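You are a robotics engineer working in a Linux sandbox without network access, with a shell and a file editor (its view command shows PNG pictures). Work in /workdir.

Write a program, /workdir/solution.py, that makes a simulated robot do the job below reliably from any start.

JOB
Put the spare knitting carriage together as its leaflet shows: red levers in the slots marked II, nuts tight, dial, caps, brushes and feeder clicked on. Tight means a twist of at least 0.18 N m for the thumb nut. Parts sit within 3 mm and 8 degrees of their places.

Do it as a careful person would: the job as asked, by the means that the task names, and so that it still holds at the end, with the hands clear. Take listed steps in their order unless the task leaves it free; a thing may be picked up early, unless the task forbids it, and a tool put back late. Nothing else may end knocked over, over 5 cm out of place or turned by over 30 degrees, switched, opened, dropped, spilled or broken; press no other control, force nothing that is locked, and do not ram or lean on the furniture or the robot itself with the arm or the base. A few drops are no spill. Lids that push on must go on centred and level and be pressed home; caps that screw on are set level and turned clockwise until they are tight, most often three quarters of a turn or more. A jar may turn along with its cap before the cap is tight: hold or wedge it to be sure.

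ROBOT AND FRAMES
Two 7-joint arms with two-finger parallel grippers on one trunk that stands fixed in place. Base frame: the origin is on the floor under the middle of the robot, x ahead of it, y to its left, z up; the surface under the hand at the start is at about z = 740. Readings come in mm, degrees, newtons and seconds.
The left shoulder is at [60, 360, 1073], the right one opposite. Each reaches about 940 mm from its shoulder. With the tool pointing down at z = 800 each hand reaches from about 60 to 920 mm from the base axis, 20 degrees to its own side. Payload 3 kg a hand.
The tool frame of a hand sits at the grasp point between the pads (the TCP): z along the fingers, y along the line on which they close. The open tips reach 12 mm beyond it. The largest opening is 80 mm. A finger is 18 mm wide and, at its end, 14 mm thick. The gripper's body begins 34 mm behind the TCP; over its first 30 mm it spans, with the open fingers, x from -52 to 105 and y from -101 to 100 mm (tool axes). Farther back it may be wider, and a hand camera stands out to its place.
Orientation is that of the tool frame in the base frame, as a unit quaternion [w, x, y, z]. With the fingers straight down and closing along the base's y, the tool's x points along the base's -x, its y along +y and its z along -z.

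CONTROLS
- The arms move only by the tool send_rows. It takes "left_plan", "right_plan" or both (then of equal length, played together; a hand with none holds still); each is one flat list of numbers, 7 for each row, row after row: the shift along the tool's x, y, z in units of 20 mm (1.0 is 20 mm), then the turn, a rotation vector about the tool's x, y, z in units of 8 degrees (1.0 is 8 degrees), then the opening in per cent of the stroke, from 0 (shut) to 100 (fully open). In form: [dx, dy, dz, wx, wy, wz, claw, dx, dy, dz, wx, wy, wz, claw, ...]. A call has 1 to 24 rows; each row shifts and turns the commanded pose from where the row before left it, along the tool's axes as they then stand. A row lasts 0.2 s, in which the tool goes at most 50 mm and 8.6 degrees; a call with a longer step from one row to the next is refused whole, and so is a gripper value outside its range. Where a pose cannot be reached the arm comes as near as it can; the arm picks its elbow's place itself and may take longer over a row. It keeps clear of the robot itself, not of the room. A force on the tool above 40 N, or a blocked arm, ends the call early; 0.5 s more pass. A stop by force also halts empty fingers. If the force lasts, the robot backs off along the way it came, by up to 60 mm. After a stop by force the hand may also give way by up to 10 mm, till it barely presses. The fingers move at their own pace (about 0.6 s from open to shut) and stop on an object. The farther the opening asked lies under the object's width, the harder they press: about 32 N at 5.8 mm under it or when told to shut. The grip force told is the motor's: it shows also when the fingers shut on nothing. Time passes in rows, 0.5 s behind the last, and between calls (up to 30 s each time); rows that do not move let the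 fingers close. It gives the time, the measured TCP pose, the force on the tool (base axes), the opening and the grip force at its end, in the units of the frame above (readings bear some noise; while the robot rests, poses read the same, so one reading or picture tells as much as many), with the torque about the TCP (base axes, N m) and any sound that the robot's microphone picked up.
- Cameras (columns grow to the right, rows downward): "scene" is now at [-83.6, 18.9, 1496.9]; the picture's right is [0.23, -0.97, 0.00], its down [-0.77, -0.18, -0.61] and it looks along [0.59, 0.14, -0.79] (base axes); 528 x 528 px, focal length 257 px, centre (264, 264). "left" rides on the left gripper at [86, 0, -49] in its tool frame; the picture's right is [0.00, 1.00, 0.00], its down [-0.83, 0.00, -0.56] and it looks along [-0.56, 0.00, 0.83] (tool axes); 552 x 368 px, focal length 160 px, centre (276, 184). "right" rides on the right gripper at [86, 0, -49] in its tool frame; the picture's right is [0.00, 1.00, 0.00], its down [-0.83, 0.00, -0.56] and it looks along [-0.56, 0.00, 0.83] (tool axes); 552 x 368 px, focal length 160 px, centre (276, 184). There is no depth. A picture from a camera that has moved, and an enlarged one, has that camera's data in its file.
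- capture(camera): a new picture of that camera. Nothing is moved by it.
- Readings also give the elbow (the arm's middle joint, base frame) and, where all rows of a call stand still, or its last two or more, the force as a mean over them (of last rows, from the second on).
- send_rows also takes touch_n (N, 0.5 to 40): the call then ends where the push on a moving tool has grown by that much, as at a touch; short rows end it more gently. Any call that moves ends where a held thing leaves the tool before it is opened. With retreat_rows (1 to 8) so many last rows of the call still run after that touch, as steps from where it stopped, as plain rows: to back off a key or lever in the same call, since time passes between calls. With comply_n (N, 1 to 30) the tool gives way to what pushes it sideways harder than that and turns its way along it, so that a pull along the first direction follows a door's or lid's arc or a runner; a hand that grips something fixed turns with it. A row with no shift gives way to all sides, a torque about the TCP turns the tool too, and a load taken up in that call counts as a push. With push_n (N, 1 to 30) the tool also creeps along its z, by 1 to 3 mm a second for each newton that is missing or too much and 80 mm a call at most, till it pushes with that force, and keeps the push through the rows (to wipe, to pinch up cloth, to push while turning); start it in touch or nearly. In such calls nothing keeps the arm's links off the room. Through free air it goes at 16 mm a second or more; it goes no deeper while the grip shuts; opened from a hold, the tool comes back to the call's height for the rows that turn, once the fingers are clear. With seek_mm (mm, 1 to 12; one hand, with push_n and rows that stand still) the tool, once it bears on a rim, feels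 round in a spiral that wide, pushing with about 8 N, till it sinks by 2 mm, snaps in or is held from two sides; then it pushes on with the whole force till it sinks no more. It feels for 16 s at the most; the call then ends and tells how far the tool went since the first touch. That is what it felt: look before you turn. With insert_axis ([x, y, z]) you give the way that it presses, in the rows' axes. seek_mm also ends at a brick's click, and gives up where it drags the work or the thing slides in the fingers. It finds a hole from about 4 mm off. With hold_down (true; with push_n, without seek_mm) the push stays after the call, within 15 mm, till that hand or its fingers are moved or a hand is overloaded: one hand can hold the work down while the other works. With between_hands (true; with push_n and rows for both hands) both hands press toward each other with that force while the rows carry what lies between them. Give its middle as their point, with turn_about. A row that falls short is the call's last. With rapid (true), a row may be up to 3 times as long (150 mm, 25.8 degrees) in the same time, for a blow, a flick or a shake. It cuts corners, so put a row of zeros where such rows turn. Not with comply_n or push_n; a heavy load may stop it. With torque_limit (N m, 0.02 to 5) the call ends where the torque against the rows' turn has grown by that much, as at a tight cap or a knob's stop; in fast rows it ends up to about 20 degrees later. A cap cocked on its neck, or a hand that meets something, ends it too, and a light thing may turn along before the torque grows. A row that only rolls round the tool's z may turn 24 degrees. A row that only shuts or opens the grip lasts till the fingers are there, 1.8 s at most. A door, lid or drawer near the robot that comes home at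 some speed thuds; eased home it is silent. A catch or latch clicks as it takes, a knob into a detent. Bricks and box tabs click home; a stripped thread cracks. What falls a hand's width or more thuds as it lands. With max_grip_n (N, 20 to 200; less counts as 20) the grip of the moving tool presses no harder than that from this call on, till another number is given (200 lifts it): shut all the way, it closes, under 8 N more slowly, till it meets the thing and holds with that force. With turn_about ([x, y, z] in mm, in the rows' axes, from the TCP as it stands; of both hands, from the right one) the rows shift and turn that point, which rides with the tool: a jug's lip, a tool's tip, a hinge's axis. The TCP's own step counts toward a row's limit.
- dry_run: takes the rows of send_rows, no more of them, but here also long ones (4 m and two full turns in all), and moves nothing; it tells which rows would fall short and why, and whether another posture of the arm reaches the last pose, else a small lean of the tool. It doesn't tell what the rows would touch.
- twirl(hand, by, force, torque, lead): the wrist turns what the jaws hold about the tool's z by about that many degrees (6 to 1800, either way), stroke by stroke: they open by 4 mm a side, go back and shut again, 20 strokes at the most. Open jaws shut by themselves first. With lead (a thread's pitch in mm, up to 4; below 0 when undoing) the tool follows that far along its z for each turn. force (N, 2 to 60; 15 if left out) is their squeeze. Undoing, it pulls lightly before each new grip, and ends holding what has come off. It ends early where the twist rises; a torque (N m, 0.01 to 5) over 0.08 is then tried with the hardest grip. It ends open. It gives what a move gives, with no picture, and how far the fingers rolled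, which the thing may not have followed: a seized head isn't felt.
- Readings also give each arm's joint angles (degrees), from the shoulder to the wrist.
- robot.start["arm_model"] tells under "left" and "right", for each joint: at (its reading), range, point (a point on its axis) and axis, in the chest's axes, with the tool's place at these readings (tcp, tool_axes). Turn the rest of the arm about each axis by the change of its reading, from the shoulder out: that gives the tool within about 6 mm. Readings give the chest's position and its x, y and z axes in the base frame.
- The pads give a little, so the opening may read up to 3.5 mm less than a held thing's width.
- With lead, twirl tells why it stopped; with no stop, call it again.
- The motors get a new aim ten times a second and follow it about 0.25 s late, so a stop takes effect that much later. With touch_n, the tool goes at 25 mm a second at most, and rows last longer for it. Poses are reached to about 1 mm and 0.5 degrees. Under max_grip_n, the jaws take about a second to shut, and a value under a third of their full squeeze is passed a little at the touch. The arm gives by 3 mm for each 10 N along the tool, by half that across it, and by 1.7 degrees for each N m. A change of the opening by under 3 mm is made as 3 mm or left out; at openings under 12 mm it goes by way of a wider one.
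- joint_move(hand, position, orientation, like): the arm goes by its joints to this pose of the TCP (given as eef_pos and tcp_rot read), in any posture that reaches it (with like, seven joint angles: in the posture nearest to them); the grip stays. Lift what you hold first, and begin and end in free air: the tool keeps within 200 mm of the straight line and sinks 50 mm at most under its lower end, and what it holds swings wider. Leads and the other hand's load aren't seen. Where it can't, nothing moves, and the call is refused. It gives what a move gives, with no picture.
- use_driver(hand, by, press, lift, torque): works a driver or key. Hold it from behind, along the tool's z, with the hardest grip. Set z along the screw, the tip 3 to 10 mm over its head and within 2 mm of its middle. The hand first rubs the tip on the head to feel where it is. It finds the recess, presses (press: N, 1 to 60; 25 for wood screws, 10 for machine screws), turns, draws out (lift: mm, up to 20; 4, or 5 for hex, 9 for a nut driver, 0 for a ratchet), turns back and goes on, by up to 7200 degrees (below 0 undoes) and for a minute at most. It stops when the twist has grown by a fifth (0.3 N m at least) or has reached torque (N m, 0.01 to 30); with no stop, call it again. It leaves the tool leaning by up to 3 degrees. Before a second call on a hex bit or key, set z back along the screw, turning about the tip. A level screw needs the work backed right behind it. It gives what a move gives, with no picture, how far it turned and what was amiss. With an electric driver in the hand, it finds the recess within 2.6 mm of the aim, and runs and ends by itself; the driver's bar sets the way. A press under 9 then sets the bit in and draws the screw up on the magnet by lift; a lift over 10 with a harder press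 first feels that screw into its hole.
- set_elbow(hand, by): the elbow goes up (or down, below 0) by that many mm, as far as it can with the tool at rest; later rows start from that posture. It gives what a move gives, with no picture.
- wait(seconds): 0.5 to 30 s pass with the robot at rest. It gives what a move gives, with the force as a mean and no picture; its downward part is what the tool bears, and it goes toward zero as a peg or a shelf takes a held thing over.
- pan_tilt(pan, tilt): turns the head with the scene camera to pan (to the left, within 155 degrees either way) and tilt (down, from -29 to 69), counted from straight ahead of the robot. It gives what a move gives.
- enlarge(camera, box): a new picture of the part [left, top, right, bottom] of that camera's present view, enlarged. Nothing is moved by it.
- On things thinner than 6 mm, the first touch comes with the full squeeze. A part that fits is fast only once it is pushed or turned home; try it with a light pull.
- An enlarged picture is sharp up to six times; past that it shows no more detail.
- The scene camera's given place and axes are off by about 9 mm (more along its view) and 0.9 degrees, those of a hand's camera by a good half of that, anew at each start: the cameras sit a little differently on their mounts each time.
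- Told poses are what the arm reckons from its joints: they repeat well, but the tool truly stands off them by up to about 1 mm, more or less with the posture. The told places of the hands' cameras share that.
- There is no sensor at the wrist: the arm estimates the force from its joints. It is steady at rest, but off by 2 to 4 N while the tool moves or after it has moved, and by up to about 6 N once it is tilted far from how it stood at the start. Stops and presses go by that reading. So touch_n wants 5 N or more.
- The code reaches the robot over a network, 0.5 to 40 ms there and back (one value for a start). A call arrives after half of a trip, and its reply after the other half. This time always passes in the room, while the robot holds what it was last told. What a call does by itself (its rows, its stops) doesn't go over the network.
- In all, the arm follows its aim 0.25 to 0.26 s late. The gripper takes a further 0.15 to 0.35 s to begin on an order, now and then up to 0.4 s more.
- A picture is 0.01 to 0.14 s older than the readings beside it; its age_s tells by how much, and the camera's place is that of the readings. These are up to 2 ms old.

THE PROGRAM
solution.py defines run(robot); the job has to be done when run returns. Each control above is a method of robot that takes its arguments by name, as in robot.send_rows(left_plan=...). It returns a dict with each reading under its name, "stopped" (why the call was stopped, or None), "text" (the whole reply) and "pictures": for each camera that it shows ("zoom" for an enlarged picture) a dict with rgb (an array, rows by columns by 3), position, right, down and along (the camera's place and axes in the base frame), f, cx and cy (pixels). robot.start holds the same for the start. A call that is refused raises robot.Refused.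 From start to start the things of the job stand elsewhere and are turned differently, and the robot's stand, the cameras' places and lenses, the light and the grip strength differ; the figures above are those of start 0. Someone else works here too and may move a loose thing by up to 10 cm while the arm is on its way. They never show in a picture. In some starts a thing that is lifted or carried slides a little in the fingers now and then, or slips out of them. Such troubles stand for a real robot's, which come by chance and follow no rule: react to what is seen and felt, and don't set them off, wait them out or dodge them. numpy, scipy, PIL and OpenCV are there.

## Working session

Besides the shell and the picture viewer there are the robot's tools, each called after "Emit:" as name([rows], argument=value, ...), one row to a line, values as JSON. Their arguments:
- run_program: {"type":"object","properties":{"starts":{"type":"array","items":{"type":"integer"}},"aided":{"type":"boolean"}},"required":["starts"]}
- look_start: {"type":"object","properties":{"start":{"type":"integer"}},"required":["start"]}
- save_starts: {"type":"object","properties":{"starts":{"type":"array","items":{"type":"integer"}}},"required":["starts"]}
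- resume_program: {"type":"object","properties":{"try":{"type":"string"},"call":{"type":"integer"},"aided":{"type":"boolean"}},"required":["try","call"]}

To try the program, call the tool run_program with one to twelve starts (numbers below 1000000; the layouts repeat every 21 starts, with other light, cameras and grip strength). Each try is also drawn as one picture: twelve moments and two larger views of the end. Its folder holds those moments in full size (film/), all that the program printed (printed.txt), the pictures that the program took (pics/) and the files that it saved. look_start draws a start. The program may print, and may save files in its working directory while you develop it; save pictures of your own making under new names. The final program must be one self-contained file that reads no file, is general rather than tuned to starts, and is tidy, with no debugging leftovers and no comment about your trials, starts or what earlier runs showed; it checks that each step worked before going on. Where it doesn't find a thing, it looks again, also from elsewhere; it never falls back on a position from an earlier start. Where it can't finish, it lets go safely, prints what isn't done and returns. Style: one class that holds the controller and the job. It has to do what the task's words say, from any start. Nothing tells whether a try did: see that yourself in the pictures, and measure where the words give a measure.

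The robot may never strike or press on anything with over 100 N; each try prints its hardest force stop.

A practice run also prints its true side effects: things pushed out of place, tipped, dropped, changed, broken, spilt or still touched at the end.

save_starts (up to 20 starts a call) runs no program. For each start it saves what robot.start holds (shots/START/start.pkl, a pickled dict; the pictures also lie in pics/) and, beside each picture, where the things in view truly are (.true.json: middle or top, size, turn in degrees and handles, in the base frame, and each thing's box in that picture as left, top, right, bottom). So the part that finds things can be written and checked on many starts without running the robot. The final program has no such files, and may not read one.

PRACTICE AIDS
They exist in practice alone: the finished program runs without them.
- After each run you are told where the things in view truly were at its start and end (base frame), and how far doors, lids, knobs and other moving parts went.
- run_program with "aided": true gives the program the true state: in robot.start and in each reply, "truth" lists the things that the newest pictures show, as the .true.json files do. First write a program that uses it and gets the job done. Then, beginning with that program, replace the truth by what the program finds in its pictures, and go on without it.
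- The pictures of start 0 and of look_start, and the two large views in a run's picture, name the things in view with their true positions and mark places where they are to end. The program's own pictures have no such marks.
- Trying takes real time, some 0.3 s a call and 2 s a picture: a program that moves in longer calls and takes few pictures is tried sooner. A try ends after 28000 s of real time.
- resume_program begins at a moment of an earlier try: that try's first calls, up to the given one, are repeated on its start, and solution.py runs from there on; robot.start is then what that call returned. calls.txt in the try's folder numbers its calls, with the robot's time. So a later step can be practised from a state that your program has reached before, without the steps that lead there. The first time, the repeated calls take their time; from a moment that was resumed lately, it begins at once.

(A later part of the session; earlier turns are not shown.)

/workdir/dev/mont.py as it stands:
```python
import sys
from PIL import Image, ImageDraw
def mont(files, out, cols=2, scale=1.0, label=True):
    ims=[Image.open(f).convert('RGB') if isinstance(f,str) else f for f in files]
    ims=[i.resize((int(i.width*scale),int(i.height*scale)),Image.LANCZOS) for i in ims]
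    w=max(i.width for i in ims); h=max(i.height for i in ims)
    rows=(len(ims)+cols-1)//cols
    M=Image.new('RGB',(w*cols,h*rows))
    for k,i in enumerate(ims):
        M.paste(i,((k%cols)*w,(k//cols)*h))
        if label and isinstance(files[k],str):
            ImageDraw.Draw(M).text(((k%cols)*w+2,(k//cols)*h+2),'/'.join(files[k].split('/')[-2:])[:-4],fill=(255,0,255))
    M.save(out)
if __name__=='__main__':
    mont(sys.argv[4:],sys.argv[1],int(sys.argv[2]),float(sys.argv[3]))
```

```bash
cd /workdir && cat src/z_dev.py && cat dev/build.py dev/replay.py dev/lib.py && cat runs/021_start2/notes.txt | cut -c1-260
```

```text
# ================================================================ development only
import pickle, time, traceback
_STATE = dict(n=0, k=0, t=0.0, log=[], save=True)


def note(*items):
    def text(v):
        if isinstance(v, (float, np.floating)):
            return f'{v:.2f}'
        if isinstance(v, (np.ndarray, list, tuple)):
            return '[' + ' '.join(text(u) for u in v) + ']'
        return str(v)
    line = ' '.join([f"{_STATE['n']:3d} {_STATE['t']:4.0f}s"] + [text(v) for v in items])
    if _STATE['save']:
        with open('notes.txt', 'a') as f:
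            f.write(line + '\n')
    if not _STATE['save'] or str(items[0]).split()[0] in ('DROPPED', 'TROUBLE', 'ALL', 'EXCEPTION', 'REFUSED'):
        print(line[:60] + line[60:][-200:], flush=True)


def sounds(reply):
    return ' | '.join(l for l in reply['text'].split('\n') if not l.startswith(('t:', 'left_', 'right_', 'chest', 'head', 'stopped', 'left joints', 'right joints')))[:300]


def brief(reply):
    text = reply['stopped'] or ''
    return ('touch' if 'as much as was asked' in text else text[text.find(':') + 1:][:70]) + ' ' + sounds(reply)


class Recorder:
    def __init__(self, robot):
        self._robot, self.start, self.Refused = robot, robot.start, robot.Refused
        self._file = open('log.pkl', 'wb') if _STATE['save'] else None
        self._dump(('start', {}, robot.start))

    def _dump(self, item):
        if self._file:
            name, args, reply = item
            if isinstance(reply, dict):
                reply = dict(reply, pictures={c: dict(p, rgb=cv2.imencode('.png', np.asarray(p['rgb'], np.uint8))[1]) for c, p in reply.get('pictures', {}).items()})
            pickle.dump((name, args, reply), self._file)
            self._file.flush()

    def __getattr__(self, name):
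        def call(**args):
            _STATE['n'] += 1
            try:
                reply = getattr(self._robot, name)(**args)
            except self.Refused as e:
                self._dump((name, args, str(e)))
                note('REFUSED', name, e)
                raise
            _STATE['t'] = reply.get('t', _STATE['t'])
            self._dump((name, args, reply))
            return reply
        return call


_fit_edges, _make_view = fit_edges, make_view


def make_view(*args, **kw):
    return dict(_make_view(*args, **kw), n=_STATE['n'])


def fit_edges(views, shape, poses_of, sigma, reaches, count=250, first=None):
    x, shares = _fit_edges(views, shape, poses_of, sigma, reaches, count, first)
    for view, T, share in zip(views, poses_of(x), shares):
        if 'overlay' not in view:
            view['overlay'] = np.clip(view['rgb'], 0, 255).astype(np.uint8)[..., ::-1].copy()
        im = view['overlay'] if view['rgb'].shape[0] > 400 else view['overlay'].copy()
        m = match_edges(view, shape, T, 0.6, count)
        for uv, found, s, scale in zip(m['uv'], m['found'], m['strength'], m['scale']):
            good = s > 0.012 and np.linalg.norm(uv - found) / scale < 2.2 * np.hypot(0.12, 0.4 / scale)
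            cv2.circle(im, tuple(((uv - 0.5) * 8).astype(int).tolist()), 7, (0, 255, 0) if good else (255, 0, 255), -1, cv2.LINE_AA, 3)
        cv2.imwrite(f"{_STATE.get('dir', '.')}/f{view['n']:03d}.jpg", im, [cv2.IMWRITE_JPEG_QUALITY, 88])
    return x, shares


def checkpoint(job):
    if _STATE['save']:
        state = {k: v for k, v in vars(job).items() if k != 'robot'}
        state['now'] = {k: v for k, v in job.now.items() if k not in ('pictures', 'arm_model')}
        state['lens'] = {h: dict(v, rgb=np.zeros(v['rgb'].shape[:2] + (0,))) for h, v in job.lens.items()}
        pickle.dump(state, open(f"state{_STATE['n']:03d}.pkl", 'wb'))


RESUME = None


def run(robot):
    t0 = time.time()
    if RESUME:
        job = Job.__new__(Job)
        vars(job).update(pickle.loads(bytes.fromhex(RESUME[1])), robot=Recorder(robot))
        _STATE['n'] = RESUME[0]
    else:
        job = Job(Recorder(robot))
    try:
        (job.assemble if RESUME else job.run)()
    except (Exception, SystemExit):
        note('EXCEPTION', traceback.format_exc()[-700:])
    note('END real', time.time() - t0, 'cpu', time.process_time())
    return job
import glob, sys, re
final = len(sys.argv) > 1 and sys.argv[1] == 'final'
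src = ''.join(open(f).read() for f in sorted(glob.glob('/workdir/src/[a-y]_*.py')))
if final:
    src = ''.join(l for l in src.splitlines(True) if not l.rstrip().endswith('#DEV'))
    src = re.sub(r'\n\n\n(?=[ ])', '\n\n', src)
else:
    src += open('/workdir/src/z_dev.py').read()
    for extra in sys.argv[2:]:
        if extra.endswith('.pkl'): src += f"\nRESUME = ({int(re.findall(r'state(\d+)', extra)[0])}, '{open(extra, 'rb').read().hex()}')\n"
        else: src += '\n\n' + open(extra).read()
compile(src, 'solution.py', 'exec')
open('/workdir/solution.py', 'w').write(src)
print(len(src.splitlines()), 'lines')
"""python3 dev/replay.py RUN [own]: plays a run's recorded replies to the present sources (or the run's own solution)."""
import sys, pickle, glob, os, numpy as np, cv2
np.set_printoptions(precision=2, suppress=True, linewidth=170)
def records(run):
    out=[]
    with open(f'{run}/log.pkl','rb') as f:
        while True:
            try: out.append(pickle.load(f))
            except Exception: return out
def full(reply):
    return dict(reply,pictures={c:dict(p,rgb=cv2.imdecode(p['rgb'],1)) for c,p in reply.get('pictures',{}).items()})
class Fake:
    class Refused(Exception): pass
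    def __init__(s,run,upto=10**9): s.r=records(run)[:upto+1]; s.k=0; s.start=full(s.r[0][2])
    def __getattr__(s,name):
        def call(**a):
            s.k+=1
            if s.k>=len(s.r): raise SystemExit('end of record')
            n,_,rep=s.r[s.k]
            if n!=name: raise SystemExit(f'diverged at {s.k}: {name} vs recorded {n}')
            if isinstance(rep,str): raise s.Refused(rep)
            return full(rep)
        return call
def load(run=None):
    G={}
    if run: exec(compile(open(f'{run}/solution.py').read(),f'{run}/solution.py','exec'),G)
    else:
        src=''.join(open(f).read() for f in sorted(glob.glob('/workdir/src/[a-z]_*.py'))); open('/tmp/allz.py','w').write(src); exec(compile(src,'/tmp/allz.py','exec'),G)
    os.makedirs('/tmp/rp',exist_ok=True); G['_STATE'].update(save=False,dir='/tmp/rp'); return G
if __name__=='__main__':
    run=sys.argv[1]; G=load(run if 'own' in sys.argv else None); G['run'](Fake(run))
import sys, json, glob, time, types, pickle
import numpy as np, cv2
np.set_printoptions(precision=2, suppress=True, linewidth=170)
_src=''.join(open(_f).read() for _f in sorted(glob.glob('/workdir/src/[a-y]_*.py'))); open('/tmp/all.py','w').write(_src)
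exec(compile(_src,'/tmp/all.py','exec'))
def note(*a): print(*a)
def pic(fn):
    j=json.load(open(fn+'.json')); j['rgb']=cv2.imread(fn+'.png')[...,::-1].copy(); return j
def truth(n):
    out=[]
    for f in glob.glob(f'/workdir/shots/{n}/pics/*.true.json'):
        for t in json.load(open(f))['things']:
            if not any(o['name']==t['name'] and np.linalg.norm(np.subtract(o['centre'],t['centre']))<3 for o in out): out.append(t)
    return out
def draw(im,view,shape,T,col=None,count=200,z=1):
    s=edge_samples(view,shape,T,count)
    for (u,v),sh in zip(s['uv'],s['shown']):
        if sh: cv2.circle(im,(int((u*z-.5)*8),int((v*z-.5)*8)),5,col or (0,255,0),-1,cv2.LINE_AA,3)
    return im
def img(view,z=1): return cv2.resize(np.clip(view['rgb'],0,255).astype(np.uint8),None,fx=z,fy=z)
def label(im,t,p=(3,12),col=(255,0,255)): cv2.putText(im,t,(int(p[0]),int(p[1])),0,.42,col,1,cv2.LINE_AA); return im
def sheet(ims,cols,fn='/tmp/m.png',scale=1):
    h=max(i.shape[0] for i in ims); w=max(i.shape[1] for i in ims); M=np.zeros((h*((len(ims)+cols-1)//cols),w*cols,3),np.uint8)
    for k,i in enumerate(ims): M[k//cols*h:k//cols*h+i.shape[0],k%cols*w:k%cols*w+i.shape[1]]=i
    if scale!=1: M=cv2.resize(M,None,fx=scale,fy=scale,interpolation=cv2.INTER_AREA)
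    cv2.imwrite(fn,M[...,::-1])
 33   58s base [689.00 101.40 761.51] 0.03 leaflet [165.66 -12.08 -21.99] 0.32
 33   58s stock 20 dial(718,-420) ring(637,-219) nut(510,138) cap(399,-261) stitch cam(387,-161) stitch cam(562,-156) hold lever(886,-181) hold lever(813,-8) nut(557,-94) cap(816,176) brush(734,-134) tripper(624,-308) brush(797,-259) slip lever(564,-238) raisi
 33   58s MOVE 0 cap fetch left cost 18.36 [0 0 0] from [816.41 176.18] to [645.00 295.00]
 37   96s sight score 0.85 share 0.98 moved [0.04 -0.23 0.04] tilt 0.01
 41  103s closed 17.00 of 18 at [0.05 -0.05 0.38] F [0.80 0.90 1.30] 36.70
 43  110s put down [0.65 0.35 -0.29] [1.70 0.60 1.50] 17.00  
 46  114s MOVE 0 stitch cam fit left cost 1.86 [0 0 0] from [386.74 -160.59] to [682.99 137.39]
 48  119s sight score 0.96 share 1.00 moved [0.75 0.34 -0.19] tilt 0.01
 52  125s closed 27.10 of 28 at [0.11 0.35 0.02] F [1.10 0.10 1.80] 36.60
 53  125s held [1.00 1.00] vs plan [-0.28 0.30 -0.30] [-0.60 0.09 -0.34]
 56  132s slide [0.08 -0.07 0.03] [0.08 -0.42 0.18] most 0.21 share 0.99 width 27.10
 58  136s down [0.51 -0.66 0.07] F [1.90 -0.10 3.10] w 27.10  
 62  140s seated [0.20 -0.19] -0.39 share 0.87
 62  140s MOVE 1 stitch cam fit right cost 7.23 [0 0 0] from [562.14 -155.97] to [683.02 65.39]
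 65  148s sight score 0.98 share 1.00 moved [-0.63 -1.63 0.01] tilt 0.01
 69  154s closed 27.10 of 28 at [0.80 -0.11 0.62] F [0.20 1.10 -0.40] 37.10
 70  154s held [1.00 1.00] vs plan [0.56 -0.14 0.20] [-0.12 0.21 -0.35]
 73  161s slide [0.17 -0.04 -0.12] [-0.23 -0.24 -0.11] most 0.31 share 0.98 width 27.10
 75  165s down [0.91 0.25 2.91] F [-0.80 1.00 1.20] w 27.10 touch 
 78  168s slide [0.18 -0.05 -0.13] [-0.25 -0.25 -0.06] most 0.32 share 0.99 width 27.10
 80  171s down [0.71 -0.65 0.11] F [-2.30 -0.30 3.20] w 27.10  
 80  171s down [0.71 -0.65 0.11] F [-2.30 -0.30 3.20] w 27.10  
 84  176s seated [-0.04 -0.45] 0.04 share 0.99
 84  176s MOVE 2 raising cam fit left cost 9.80 [0 0 0] from [474.76 -51.90] to [743.00 101.42]
 87  185s sight score 0.77 share 0.65 moved [0.32 -0.34 -0.00] tilt 0.03
 91  192s closed 25.20 of 26 at [0.43 -0.25 0.17] F [0.50 -0.30 1.50] 37.40
 92  192s held [0.65 0.69] vs plan [0.06 0.31 0.08] [-0.27 -1.39 0.39]
 93  195s DROPPED [602.30 21.10 798.20]
 95  197s search raising cam [0.83 0.29 0.24] [540.33 18.11 739.76]
 95  197s MOVE 2 raising cam fit left cost 16.72 [0 0 0] from [540.33 18.11] to [743.00 101.42]
 97  201s sight score 0.74 share 0.69 moved [0.27 -0.21 -0.07] tilt 0.01
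101  207s closed 25.20 of 26 at [0.40 0.20 0.41] F [2.00 -0.60 1.00] 37.00
102  207s held [0.69 0.66] vs plan [-0.77 0.27 0.13] [-0.54 -0.97 0.12]
104  211s slide [0.17 -0.04 -0.23] [-0.14 -1.04 0.24] most 0.81 share 0.63 width 25.20
106  214s down [0.63 -0.72 1.28] F [0.30 0.50 6.20] w 25.20  
110  219s seated [-0.47 -0.36] 0.46 share 0.68
110  219s MOVE 3 hold lever fetch left cost 29.72 [28 0 8] from [813.33 -8.44] to [645.00 -105.00]
112  223s sight score 0.92 share 0.99 moved [-0.35 -0.10 -0.34] tilt 0.04
116  230s closed 11.50 of 12 at [-0.11 -0.20 0.23] F [1.60 0.20 0.40] 37.30
118  236s put down [-0.66 0.13 -0.56] [1.90 -0.30 1.00] 11.50  
121  240s MOVE 3 hold lever fit left cost 0.85 [0 0 0] from [645.00 -105.00] to [679.96 189.39]
123  244s sight score 0.82 share 0.97 moved [0.55 0.66 0.13] tilt 0.04
127  251s closed 10.30 of 11 at [0.35 -0.14 0.37] F [1.00 -0.40 1.70] 36.80
128  251s held [0.97 1.00] vs plan [-0.37 0.21 0.73] [0.10 -0.95 -0.09]
130  256s slide [-0.05 -0.00 0.03] [-0.00 0.19 -0.01] most 0.17 share 0.98 width 10.30
132  259s down [0.55 -0.54 0.11] F [0.80 0.50 4.20] w 10.30  
136  264s seated [0.37 -0.13] -0.00 share 0.86
136  264s MOVE 4 hold lever fetch right cost 30.86 [-28 0 8] from [886.05 -180.63] to [645.00 -105.00]
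139  273s sight score 0.89 share 0.78 moved [0.62 -0.70 -0.21] tilt 0.03
143  279s closed 10.60 of 11 at [0.32 -0.31 -0.09] F [2.20 1.30 -0.50] 37.60
145  286s put down [0.06 -0.55 -0.34] [1.10 1.40 -0.80] 10.30  
148  291s MOVE 4 hold lever fit left cost 2.12 [0 0 0] from [645.00 -105.00] to [680.05 13.39]
151  300s sight score 0.90 share 0.89 moved [-0.46 -1.60 -0.04] tilt 0.05
155  306s closed 11.50 of 12 at [0.52 0.57 0.84] F [1.70 0.20 1.10] 37.30
156  306s held [0.91 0.99] vs plan [-1.06 0.54 0.37] [-0.50 -0.91 1.68]
158  311s slide [0.63 -0.06 1.16] [-1.07 5.83 -3.24] most 4.39 share 0.85 width 11.00
160  314s down [0.63 -0.77 6.74] F [2.30 -0.70 1.80] w 11.00 touch 
163  317s slide [0.82 -0.12 2.70] [1.36 -7.13 1.40] most 4.77 share 1.00 width 11.00
165  321s down [0.25 -0.85 0.77] F [0.60 -1.80 4.70] w 11.00  
165  321s down [0.25 -0.85 0.77] F [0.60 -1.80 4.70] w 11.00  
169  325s seated [0.41 0.03] 0.30 share 0.90
169  325s MOVE 5 slip lever fit left cost 5.92 [0 0 0] from [564.05 -238.02] to [748.96 189.43]
172  332s sight score 0.84 share 0.98 moved [0.43 0.34 -0.08] tilt 0.07
176  338s closed 11.30 of 12 at [-0.20 -0.17 -0.58] F [1.00 -0.40 0.80] 37.40
177  338s held [0.98 1.00] vs plan [0.03 0.27 -0.29] [-0.67 -1.23 -0.62]
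178  342s DROPPED [651.90 -20.70 827.20]
180  346s search slip lever [0.73 0.18 0.35 0.32] [653.62 -56.86 739.46]
180  346s MOVE 5 slip lever fetch right cost 16.43 [0 0 0] from [846.91 -402.84] to [645.00 -130.00]
183  354s sight score 0.89 share 0.96 moved [-0.12 -0.69 0.16] tilt 0.05
187  361s closed 11.50 of 12 at [0.12 1.11 0.24] F [-0.50 0.20 -0.40] 37.40
189  369s put down [0.55 0.11 0.55] [0.00 0.30 -0.50] 11.50  
192  373s MOVE 5 slip lever fit left cost 1.64 [0 0 0] from [645.00 -130.00] to [748.96 189.43]
195  383s sight score 0.90 share 0.93 moved [0.26 1.66 0.27] tilt 0.06
199  390s closed 13.20 of 14 at [0.22 -0.02 -0.36] F [1.50 0.30 1.10] 36.90
200  390s held [0.93 1.00] vs plan [-0.28 0.28 0.05] [-0.37 -0.88 1.06]
202  395s slide [0.73 0.07 -0.54] [0.07 -0.57 -0.30] most 1.08 share 0.99 width 13.20
204  398s down [0.79 -0.27 1.15] F [-0.30 0.50 6.60] w 13.20  
208  403s seated [0.30 0.01] -0.59 share 0.86
208  403s MOVE 6 slip lever fetch right cost 26.04 [0 0 0] from [653.62 -56.86] to [645.00 -105.00]
211  412s sight score 0.85 share 0.97 moved [-0.50 -0.79 0.26] tilt 0.06
215  418s closed 10.80 of 12 at [0.40 -0.25 0.79] F [0.70 -0.80 2.20] 36.90
217  423s put down [0.60 -0.19 0.20] [1.20 -0.10 0.60] 10.80 touch 
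220  428s MOVE 6 slip lever fit left cost 1.87 [0 0 0] from [645.00 -105.00] to [749.05 13.43]
223  436s sight score 0.83 share 0.97 moved [1.69 0.29 -0.06] tilt 0.04
227  443s closed 11.30 of 12 at [-0.19 0.32 -0.25] F [2.20 -0.80 0.90] 37.00
228  443s held [0.97 0.99] vs plan [-0.53 0.04 -0.42] [-1.08 -1.29 -0.72]
230  447s slide [-0.04 -0.03 0.25] [-0.11 -0.34 -0.31] most 0.38 share 0.96 width 11.30
232  450s down [-0.02 0.53 0.66] F [1.30 -0.70 5.30] w 11.30  
236  454s seated [-0.51 -0.27] -0.25 share 0.78
236  454s MOVE 7 cover fit left cost 2.15 [0 0 0] from [654.88 443.92] to [689.00 101.40]
238  459s sight score 0.69 share 0.85 moved [-0.85 -0.53 0.60] tilt 0.03
242  465s closed 47.50 of 48 at [-0.25 0.32 0.04] F [1.90 -1.00 2.00] 37.10
243  465s held [0.84 0.69] vs plan [-0.30 0.37 -0.22] [-0.08 -0.02 0.09]
245  470s slide [0.04 -0.05 0.03] [0.01 0.01 0.03] most 0.14 share 0.69 width 47.50
247  476s down [-0.01 -0.12 0.91] F [0.10 0.90 5.40] w 47.50  
251  480s seated [0.40 0.51] 0.25 share 0.76
251  480s MOVE 8 tripper fit right cost 23.71 [-16 0 0] from [623.79 -307.61] to [758.20 101.83]
254  490s sight score 0.89 share 0.93 moved [-0.94 -0.20 0.31] tilt 0.01
258  497s closed 17.30 of 18 at [0.27 0.04 -0.45] F [0.20 0.80 -0.40] 36.80
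259  497s held [0.94 0.96] vs plan [0.19 -0.17 -0.79] [-0.34 -0.37 -0.17]
262  503s slide [-0.17 -0.00 0.16] [0.08 0.02 0.01] most 0.24 share 0.96 width 17.30
264  507s down [0.43 0.01 0.48] F [0.70 -1.20 4.10] w 17.30  
268  511s seated [1.63 -0.16] 0.08 share 0.96
268  511s MOVE 9 ring fit right cost 3.62 [0 0 0] from [637.40 -218.94] to [689.01 101.38]
270  514s sight score 0.92 share 0.96 moved [-0.88 -0.31 0.54] tilt 0.06
274  521s closed 50.60 of 52 at [0.67 0.04 -0.74] F [0.30 1.20 -0.60] 36.90
275  521s held [0.98 0.85] vs plan [-0.15 -0.14 -1.11] [0.20 0.59 0.66]
277  526s slide [-0.15 -0.01 0.09] [-0.03 -0.01 0.09] most 0.20 share 0.90 width 50.60
279  530s down [1.26 -0.28 15.60] F [1.00 1.30 -1.40] w 50.60 touch 
282  533s slide [-0.18 -0.01 0.12] [-0.02 -0.03 -0.00] most 0.23 share 0.88 width 50.60
284  538s down [0.76 -0.18 0.20] F [0.60 -3.00 4.40] w 50.60  
284  538s down [0.76 -0.18 0.20] F [0.60 -3.00 4.40] w 50.60  
288  543s seated [-0.44 -0.28] 0.11 share 0.94
288  543s MOVE 10 dial fit right cost 3.43 [0 0 0] from [718.28 -420.05] to [689.01 101.38]
290  547s sight score 0.80 share 0.93 moved [0.15 -0.85 0.50] tilt 0.01
294  553s closed 42.20 of 44 at [0.07 -0.11 -0.49] F [1.10 1.00 -0.20] 36.80
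295  553s held [0.91 0.99] vs plan [-0.20 -0.03 -0.32] [-0.20 -0.15 0.34]
298  561s slide [-0.69 -0.15 0.04] [0.11 -0.25 -0.53] most 0.99 share 0.98 width 42.50
300  564s down [0.90 0.49 8.07] F [0.60 0.70 -0.60] w 42.50 touch 
303  568s slide [-0.08 -0.09 0.07] [-0.11 -0.09 -0.93] most 0.49 share 0.98 width 42.50
305  571s down [0.80 -0.21 7.57] F [0.60 0.40 -0.20] w 42.50 touch 
305  571s down [0.80 -0.21 7.57] F [0.60 0.40 -0.20] w 42.50 touch 
306  574s down [0.70 -0.31 7.47] F [1.00 0.30 0.00] w 42.50 touch 
307  577s down [0.70 -0.71 5.37] F [0.90 -0.80 -1.40] w 42.50 touch 
309  578s slide [-0.04 -0.02 -0.07] [-0.04 0.76 -0.38] most 0.43 share 0.99 width 42.50
311  582s down [0.10 -0.01 7.87] F [1.80 0.20 1.20] w 42.50 touch 
312  586s down [-0.30 -0.71 1.77] F [0.10 -0.40 1.30] w 42.50  it sank and bears again, or is held from two sides; the commanded pos the right tool went since the first touch: [-0.6, -0.9, -6.1]
313  588s down [0.10 -0.61 1.77] F [-0.80 -0.60 1.50] w 42.50 touch 
314  591s down [0.80 -1.01 0.47] F [-3.00 -1.30 1.90] w 42.50 touch heard: snap
318  595s seated [0.43 -1.93] -0.58 share 0.87
318  595s MOVE 11 handle fetch left cost 35.31 [-28 21 0] from [930.60 429.03] to [695.00 395.00]
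321  604s sight score 0.48 share 0.91 moved [-0.73 -0.45 0.30] tilt 0.02
325  610s closed 16.30 of 17.60 at [-0.21 0.23 0.15] F [2.50 0.10 0.20] 37.00
327  617s put down [0.35 0.06 0.35] [1.10 -0.50 2.30] 16.30 touch 
330  622s MOVE 11 handle fit left cost 0.52 [0 0 0] from [695.00 395.00] to [725.01 101.40]
332  624s sight score 0.58 share 0.92 moved [0.47 0.06 0.33] tilt 0.02
336  630s closed 15.80 of 17.60 at [0.25 -0.06 0.06] F [1.10 1.00 1.60] 36.70
337  630s held [0.92 0.93] vs plan [0.15 0.36 -0.51] [0.04 0.18 0.20]
339  635s slide [-0.11 0.00 0.11] [-0.05 -0.00 -0.09] most 0.23 share 0.91 width 15.80
341  640s down [0.34 -0.33 0.71] F [1.00 0.40 3.80] w 15.80  
345  644s seated [-0.33 0.05] 0.24 share 0.91
345  644s MOVE 12 cap fit left cost 0.06 [0 0 0] from [398.80 -260.52] to [724.98 169.40]
347  648s sight score 0.84 share 1.00 moved [0.57 0.47 -0.11] tilt 0.01
351  655s closed 16.80 of 18 at [-0.17 0.35 0.68] F [1.60 -0.20 1.50] 37.30
352  655s held [1.00 1.00] vs plan [-0.60 0.36 -0.02] [-0.31 -0.10 -0.06]
355  665s slide [-0.01 0.02 -0.03] [0.17 0.43 -0.04] most 0.15 share 0.93 width 16.80
357  669s down [1.23 -0.43 1.68] F [-1.50 1.50 8.20] w 16.80  
358  672s down [0.83 -0.33 0.48] F [-3.20 1.60 4.10] w 16.80 touch heard: snap
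362  676s seated [0.61 -0.37] -0.49 share 0.97
362  676s MOVE 13 cap fit left cost 0.18 [0 0 0] from [645.00 295.00] to [725.04 33.40]
364  678s sight score 0.73 share 1.00 moved [0.79 0.28 -0.11] tilt 0.01
368  685s closed 16.80 of 18 at [0.01 -0.48 0.51] F [2.40 -0.90 1.90] 36.70
369  685s held [1.00 0.94] vs plan [0.53 0.39 -0.15] [-0.23 -0.60 0.20]
371  689s slide [-0.16 -0.02 -0.04] [0.37 1.16 -0.06] most 0.32 share 0.93 width 16.80
373  693s down [0.99 -0.58 1.68] F [-0.30 0.80 5.80] w 16.80  
374  696s down [0.79 -0.68 0.88] F [-1.90 1.10 3.60] w 16.80 touch heard: snap
378  700s seated [0.90 0.45] -0.42 share 0.79
378  700s MOVE 14 sinker plate fit left cost 2.39 [0 0 0] from [419.53 334.18] to [618.00 101.36]
380  704s sight score 0.48 share 0.45 moved [8.00 -1.44 -1.23] tilt 5.04
382  708s search sinker plate [0.53 0.16 0.23] [419.82 335.32 744.80]
382  708s MOVE 14 sinker plate fit left cost 2.41 [0 0 0] from [419.82 335.32] to [618.00 101.36]
384  714s sight score 0.58 share 0.68 moved [-0.05 -0.76 -1.67] tilt 9.10
388  720s closed 7.20 of 5.80 at [0.26 0.22 0.32] F [1.20 -0.10 1.40] 36.60
389  720s held [0.67 0.74] vs plan [-0.36 0.03 0.35] [-0.13 0.86 -0.34]
391  726s slide [0.53 0.02 -0.58] [0.06 0.83 0.25] most 1.61 share 0.76 width 7.20
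393  730s down [0.38 -0.28 0.29] F [-0.10 0.50 4.50] w 7.20  
397  736s seated [-0.41 -0.06] 0.20 share 0.63
397  736s MOVE 15 nut fit left cost 0.73 [0 0 0] from [557.37 -93.60] to [617.98 144.36]
399  741s sight score 0.97 share 0.93 moved [0.32 0.61 0.10] tilt 0.01
403  747s closed 24.70 of 26 at [0.71 -0.01 0.34] F [1.60 0.10 1.60] 36.70
404  747s held [0.94 0.99] vs plan [-0.27 0.41 -0.26] [-0.31 0.34 -0.28]
406  751s slide [-0.04 0.00 0.05] [0.11 -0.08 -0.04] most 0.11 share 1.00 width 24.00
408  755s down [-0.15 -0.22 0.62] F [-1.40 0.60 6.30] w 24.00  
412  760s seated [0.50 -0.21] -0.00 share 0.95
412  760s stroke 119.00 from 45.87
454  873s twist 0.36 idle 0.00 [-0.05 0.08 0.05 0.09 0.14 0.22 0.03 0.15 0.34 0.34 0.33 0.24 0.40 0.03 -0.12 0.10] F [2.60 0.40 -0.60] 37.00 
456  877s MOVE 16 nut fit left cost 0.95 [0 0 0] from [510.28 137.78] to [618.03 58.36]
458  879s sight score 0.82 share 0.91 moved [0.37 -0.01 0.20] tilt 0.00
462  885s closed 24.00 of 26 at [0.26 0.02 0.36] F [2.30 0.10 3.20] 37.90
463  885s held [0.90 0.99] vs plan [-0.17 0.35 -0.08] [-0.35 0.26 -0.21]
465  888s slide [0.01 0.03 0.02] [0.11 -0.04 -0.02] most 0.05 share 0.97 width 24.00
467  892s down [-0.11 -0.02 0.18] F [-1.00 0.80 6.00] w 24.00  
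471  897s seated [0.11 0.20] 0.30 share 0.87
471  897s stroke 114.00 from 68.61
514 1015s twist 0.31 idle -0.01 [0.09 0.08 -0.04 0.00 0.00 0.20 0.32 0.19 0.14 0.17 0.20 0.12 0.01 0.25 0.16 0.31] F [3.30 0.20 2.30] 37.00 
516 1018s MOVE 17 feeder fit right cost 2.53 [0 0 0] from [812.73 -174.93] to [591.80 101.27]
519 1027s sight score 0.68 share 1.00 moved [-0.32 -0.78 0.38] tilt 0.02
523 1034s closed 19.00 of 20 at [-0.21 0.31 0.05] F [0.10 -0.10 1.50] 37.00
524 1034s held [1.00 0.98] vs plan [0.44 -0.15 -0.58] [-0.13 0.21 0.47]
527 1040s slide [-0.25 -0.01 -0.02] [0.06 0.02 -0.00] most 0.26 share 0.97 width 19.00
529 1044s down [1.05 0.30 8.05] F [1.40 -0.90 1.00] w 19.00 touch 
530 1047s down [0.85 0.30 7.55] F [0.40 -0.80 0.10] w 19.00 touch 
531 1050s down [0.85 0.80 6.45] F [0.30 -0.30 -0.80] w 19.00 touch 
533 1051s slide [-0.37 -0.13 -0.58] [-1.14 6.87 0.32] most 2.49 share 0.98 width 19.00
535 1055s down [0.16 -0.21 7.38] F [0.10 -0.30 -0.50] w 19.00 touch 
535 1055s down [0.16 -0.21 7.38] F [0.10 -0.30 -0.50] w 19.00 touch 
536 1058s down [0.46 -0.11 1.98] F [0.00 -0.90 1.60] w 19.00 touch 
537 1061s down [0.26 -0.61 0.78] F [-2.20 -2.00 2.40] w 19.00 touch heard: snap
541 1066s seated [0.13 0.24] -0.11 share 0.99
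541 1066s MOVE 18 brush fit right cost 2.09 [0 0 0] from [734.05 -134.25] to [593.61 182.27]
543 1069s sight score 0.65 share 0.72 moved [-0.12 -1.23 -0.02] tilt 0.01
547 1075s closed 14.90 of 16 at [-0.03 0.97 -0.03] F [0.30 0.40 -0.30] 36.60
548 1075s held [0.54 0.69] vs plan [2.32 -0.06 -1.25] [0.11 -0.64 0.11]
549 1077s DROPPED [699.20 -56.20 801.10]
551 1080s search brush [0.70 0.35] [702.13 -91.19 740.37]
551 1080s MOVE 18 brush fit right cost 2.13 [0 0 0] from [797.00 -259.12] to [593.61 182.27]
553 1084s sight score 0.70 share 0.70 moved [0.04 -0.68 0.00] tilt 0.03
557 1090s closed 15.10 of 16 at [-0.23 -0.01 -0.11] F [0.20 1.20 -0.20] 36.80
558 1090s held [0.67 0.58] vs plan [0.97 -0.09 -0.82] [-0.19 -0.91 -0.02]
561 1098s slide [-2.45 0.01 1.05] [-0.06 1.97 0.13] most 2.81 share 0.87 width 15.10
563 1102s down [0.95 0.85 0.96] F [0.70 0.20 4.10] w 15.10  
564 1105s down [1.25 0.85 -0.44] F [-4.80 -5.30 22.20] w 15.10  heard: snap
568 1109s seated [-0.28 -0.11] -0.22 share 0.64
568 1109s MOVE 19 brush fit right cost 2.24 [0 0 0] from [702.13 -91.19] to [593.98 20.27]
570 1112s sight score 0.77 share 0.55 moved [0.26 0.08 0.23] tilt 0.02
574 1119s closed 14.90 of 16 at [0.51 0.02 -0.40] F [0.40 -0.10 -0.40] 36.70
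575 1119s held [0.70 0.81] vs plan [-1.10 -0.13 0.76] [-0.13 0.13 0.54]
577 1122s slide [-0.50 -0.00 0.50] [0.28 -2.19 -0.21] most 1.59 share 0.83 width 14.90
579 1126s down [0.94 0.94 6.85] F [0.70 -0.30 0.90] w 14.90 touch 
580 1128s down [0.94 1.24 6.55] F [0.60 0.20 0.60] w 15.10 touch 
581 1131s down [1.04 1.74 5.95] F [0.10 2.30 1.40] w 15.10 touch 
583 1132s slide [-0.91 -0.08 0.01] [-0.01 1.15 -0.03] most 0.93 share 0.80 width 15.10
585 1136s down [0.65 -0.50 8.22] F [1.10 -0.40 1.00] w 15.10 touch 
585 1136s down [0.65 -0.50 8.22] F [1.10 -0.40 1.00] w 15.10 touch 
586 1138s down [0.65 -0.40 8.22] F [0.90 -0.70 1.80] w 15.10 touch 
587 1141s down [0.75 -0.40 8.12] F [0.00 -1.00 2.10] w 15.10 touch 
589 1142s slide [0.03 -0.01 -0.01] [0.03 0.10 -0.17] most 0.11 share 0.86 width 15.10
591 1146s down [0.65 0.90 0.62] F [0.40 0.60 4.30] w 15.10  
591 1146s down [0.65 0.90 0.62] F [0.40 0.60 4.30] w 15.10  
592 1149s down [0.25 1.00 -1.08] F [0.60 -1.10 0.60] w 15.10 touch heard: snap
596 1153s seated [-1.59 0.55] 0.09 share 0.69
597 1158s ALL DONE
597 1158s END real 997.48 cpu 72.28
```

```bash
cd /workdir && ls runs/021_start2 | head -30; ls runs/021_start2/film; cat runs/021_start2/printed.txt | tail -50 | cut -c1-400; sed -n 450,520p runs/021_start2/calls.txt | cut -c1-160
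```

```text
calls.txt
f003.jpg
f007.jpg
f013.jpg
f015.jpg
f017.jpg
f019.jpg
f021.jpg
f025.jpg
f027.jpg
f029.jpg
f031.jpg
f033.jpg
f037.jpg
f048.jpg
f053.jpg
f056.jpg
f062.jpg
f065.jpg
f070.jpg
f073.jpg
f078.jpg
f084.jpg
f087.jpg
f092.jpg
f095.jpg
f097.jpg
f102.jpg
f104.jpg
f110.jpg
00_0s.png
01_44s.png
02_97s.png
03_140s.png
04_201s.png
05_283s.png
06_354s.png
07_495s.png
08_696s.png
09_913s.png
10_1014s.png
11_1158s.png
 93  195s DROPPED [602.30 21.10 798.20]
178  342s DROPPED [651.90 -20.70 827.20]
549 1077s DROPPED [699.20 -56.20 801.10]
597 1158s ALL DONE
450 868.6 s send_rows
451 869.8 s send_rows
452 870.9 s send_rows
453 872.1 s send_rows
454 873.2 s send_rows
455 874.8 s send_rows
456 876.7 s send_rows
457 879.0 s send_rows
458 879.0 s enlarge
459 880.5 s send_rows
460 882.6 s send_rows
461 883.8 s send_rows
462 885.3 s send_rows
463 885.3 s enlarge
464 888.2 s send_rows
465 888.2 s enlarge
466 889.8 s send_rows
467 892.2 s send_rows
468 894.2 s send_rows
469 895.5 s send_rows
470 896.9 s send_rows
471 896.9 s enlarge
472 901.2 s send_rows
473 904.1 s send_rows
474 908.9 s send_rows
475 913.2 s send_rows
476 918.0 s send_rows
477 922.3 s send_rows
478 926.8 s send_rows
479 931.6 s send_rows
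480 936.1 s send_rows
481 940.5 s send_rows
482 945.0 s send_rows
483 950.0 s send_rows
484 954.1 s send_rows
485 958.6 s send_rows
486 963.2 s send_rows
487 967.5 s send_rows
488 971.7 s send_rows
489 976.2 s send_rows
490 980.8 s send_rows
491 985.1 s send_rows
492 989.5 s send_rows
493 990.6 s send_rows
494 991.8 s send_rows
495 992.9 s send_rows
496 994.0 s send_rows
497 995.2 s send_rows
498 996.3 s send_rows
499 997.9 s send_rows
500 999.0 s send_rows
501 1000.2 s send_rows
502 1001.3 s send_rows
503 1002.5 s send_rows
504 1003.6 s send_rows
505 1004.8 s send_rows
506 1005.9 s send_rows
507 1007.0 s send_rows
508 1008.2 s send_rows
509 1009.3 s send_rows
510 1010.5 s send_rows
511 1011.6 s send_rows
512 1012.8 s send_rows
513 1013.9 s send_rows
514 1015.1 s send_rows
515 1016.4 s send_rows
516 1018.4 s send_rows
517 1022.7 s send_rows
518 1027.1 s send_rows
519 1027.2 s enlarge
520 1028.7 s send_rows
```

```bash
cd /workdir && ls runs/021_start2 | grep -v '^f[0-9]' | grep -v state; python3 dev/mont.py /tmp/m.png 3 1 runs/021_start2/f412.jpg runs/021_start2/f471.jpg runs/021_start2/f465.jpg runs/021_start2/f541.jpg runs/021_start2/f568.jpg runs/021_start2/f596.jpg
```

```text
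calls.txt
film
film.png
log.pkl
notes.txt
pics
printed.txt
solution.py
```

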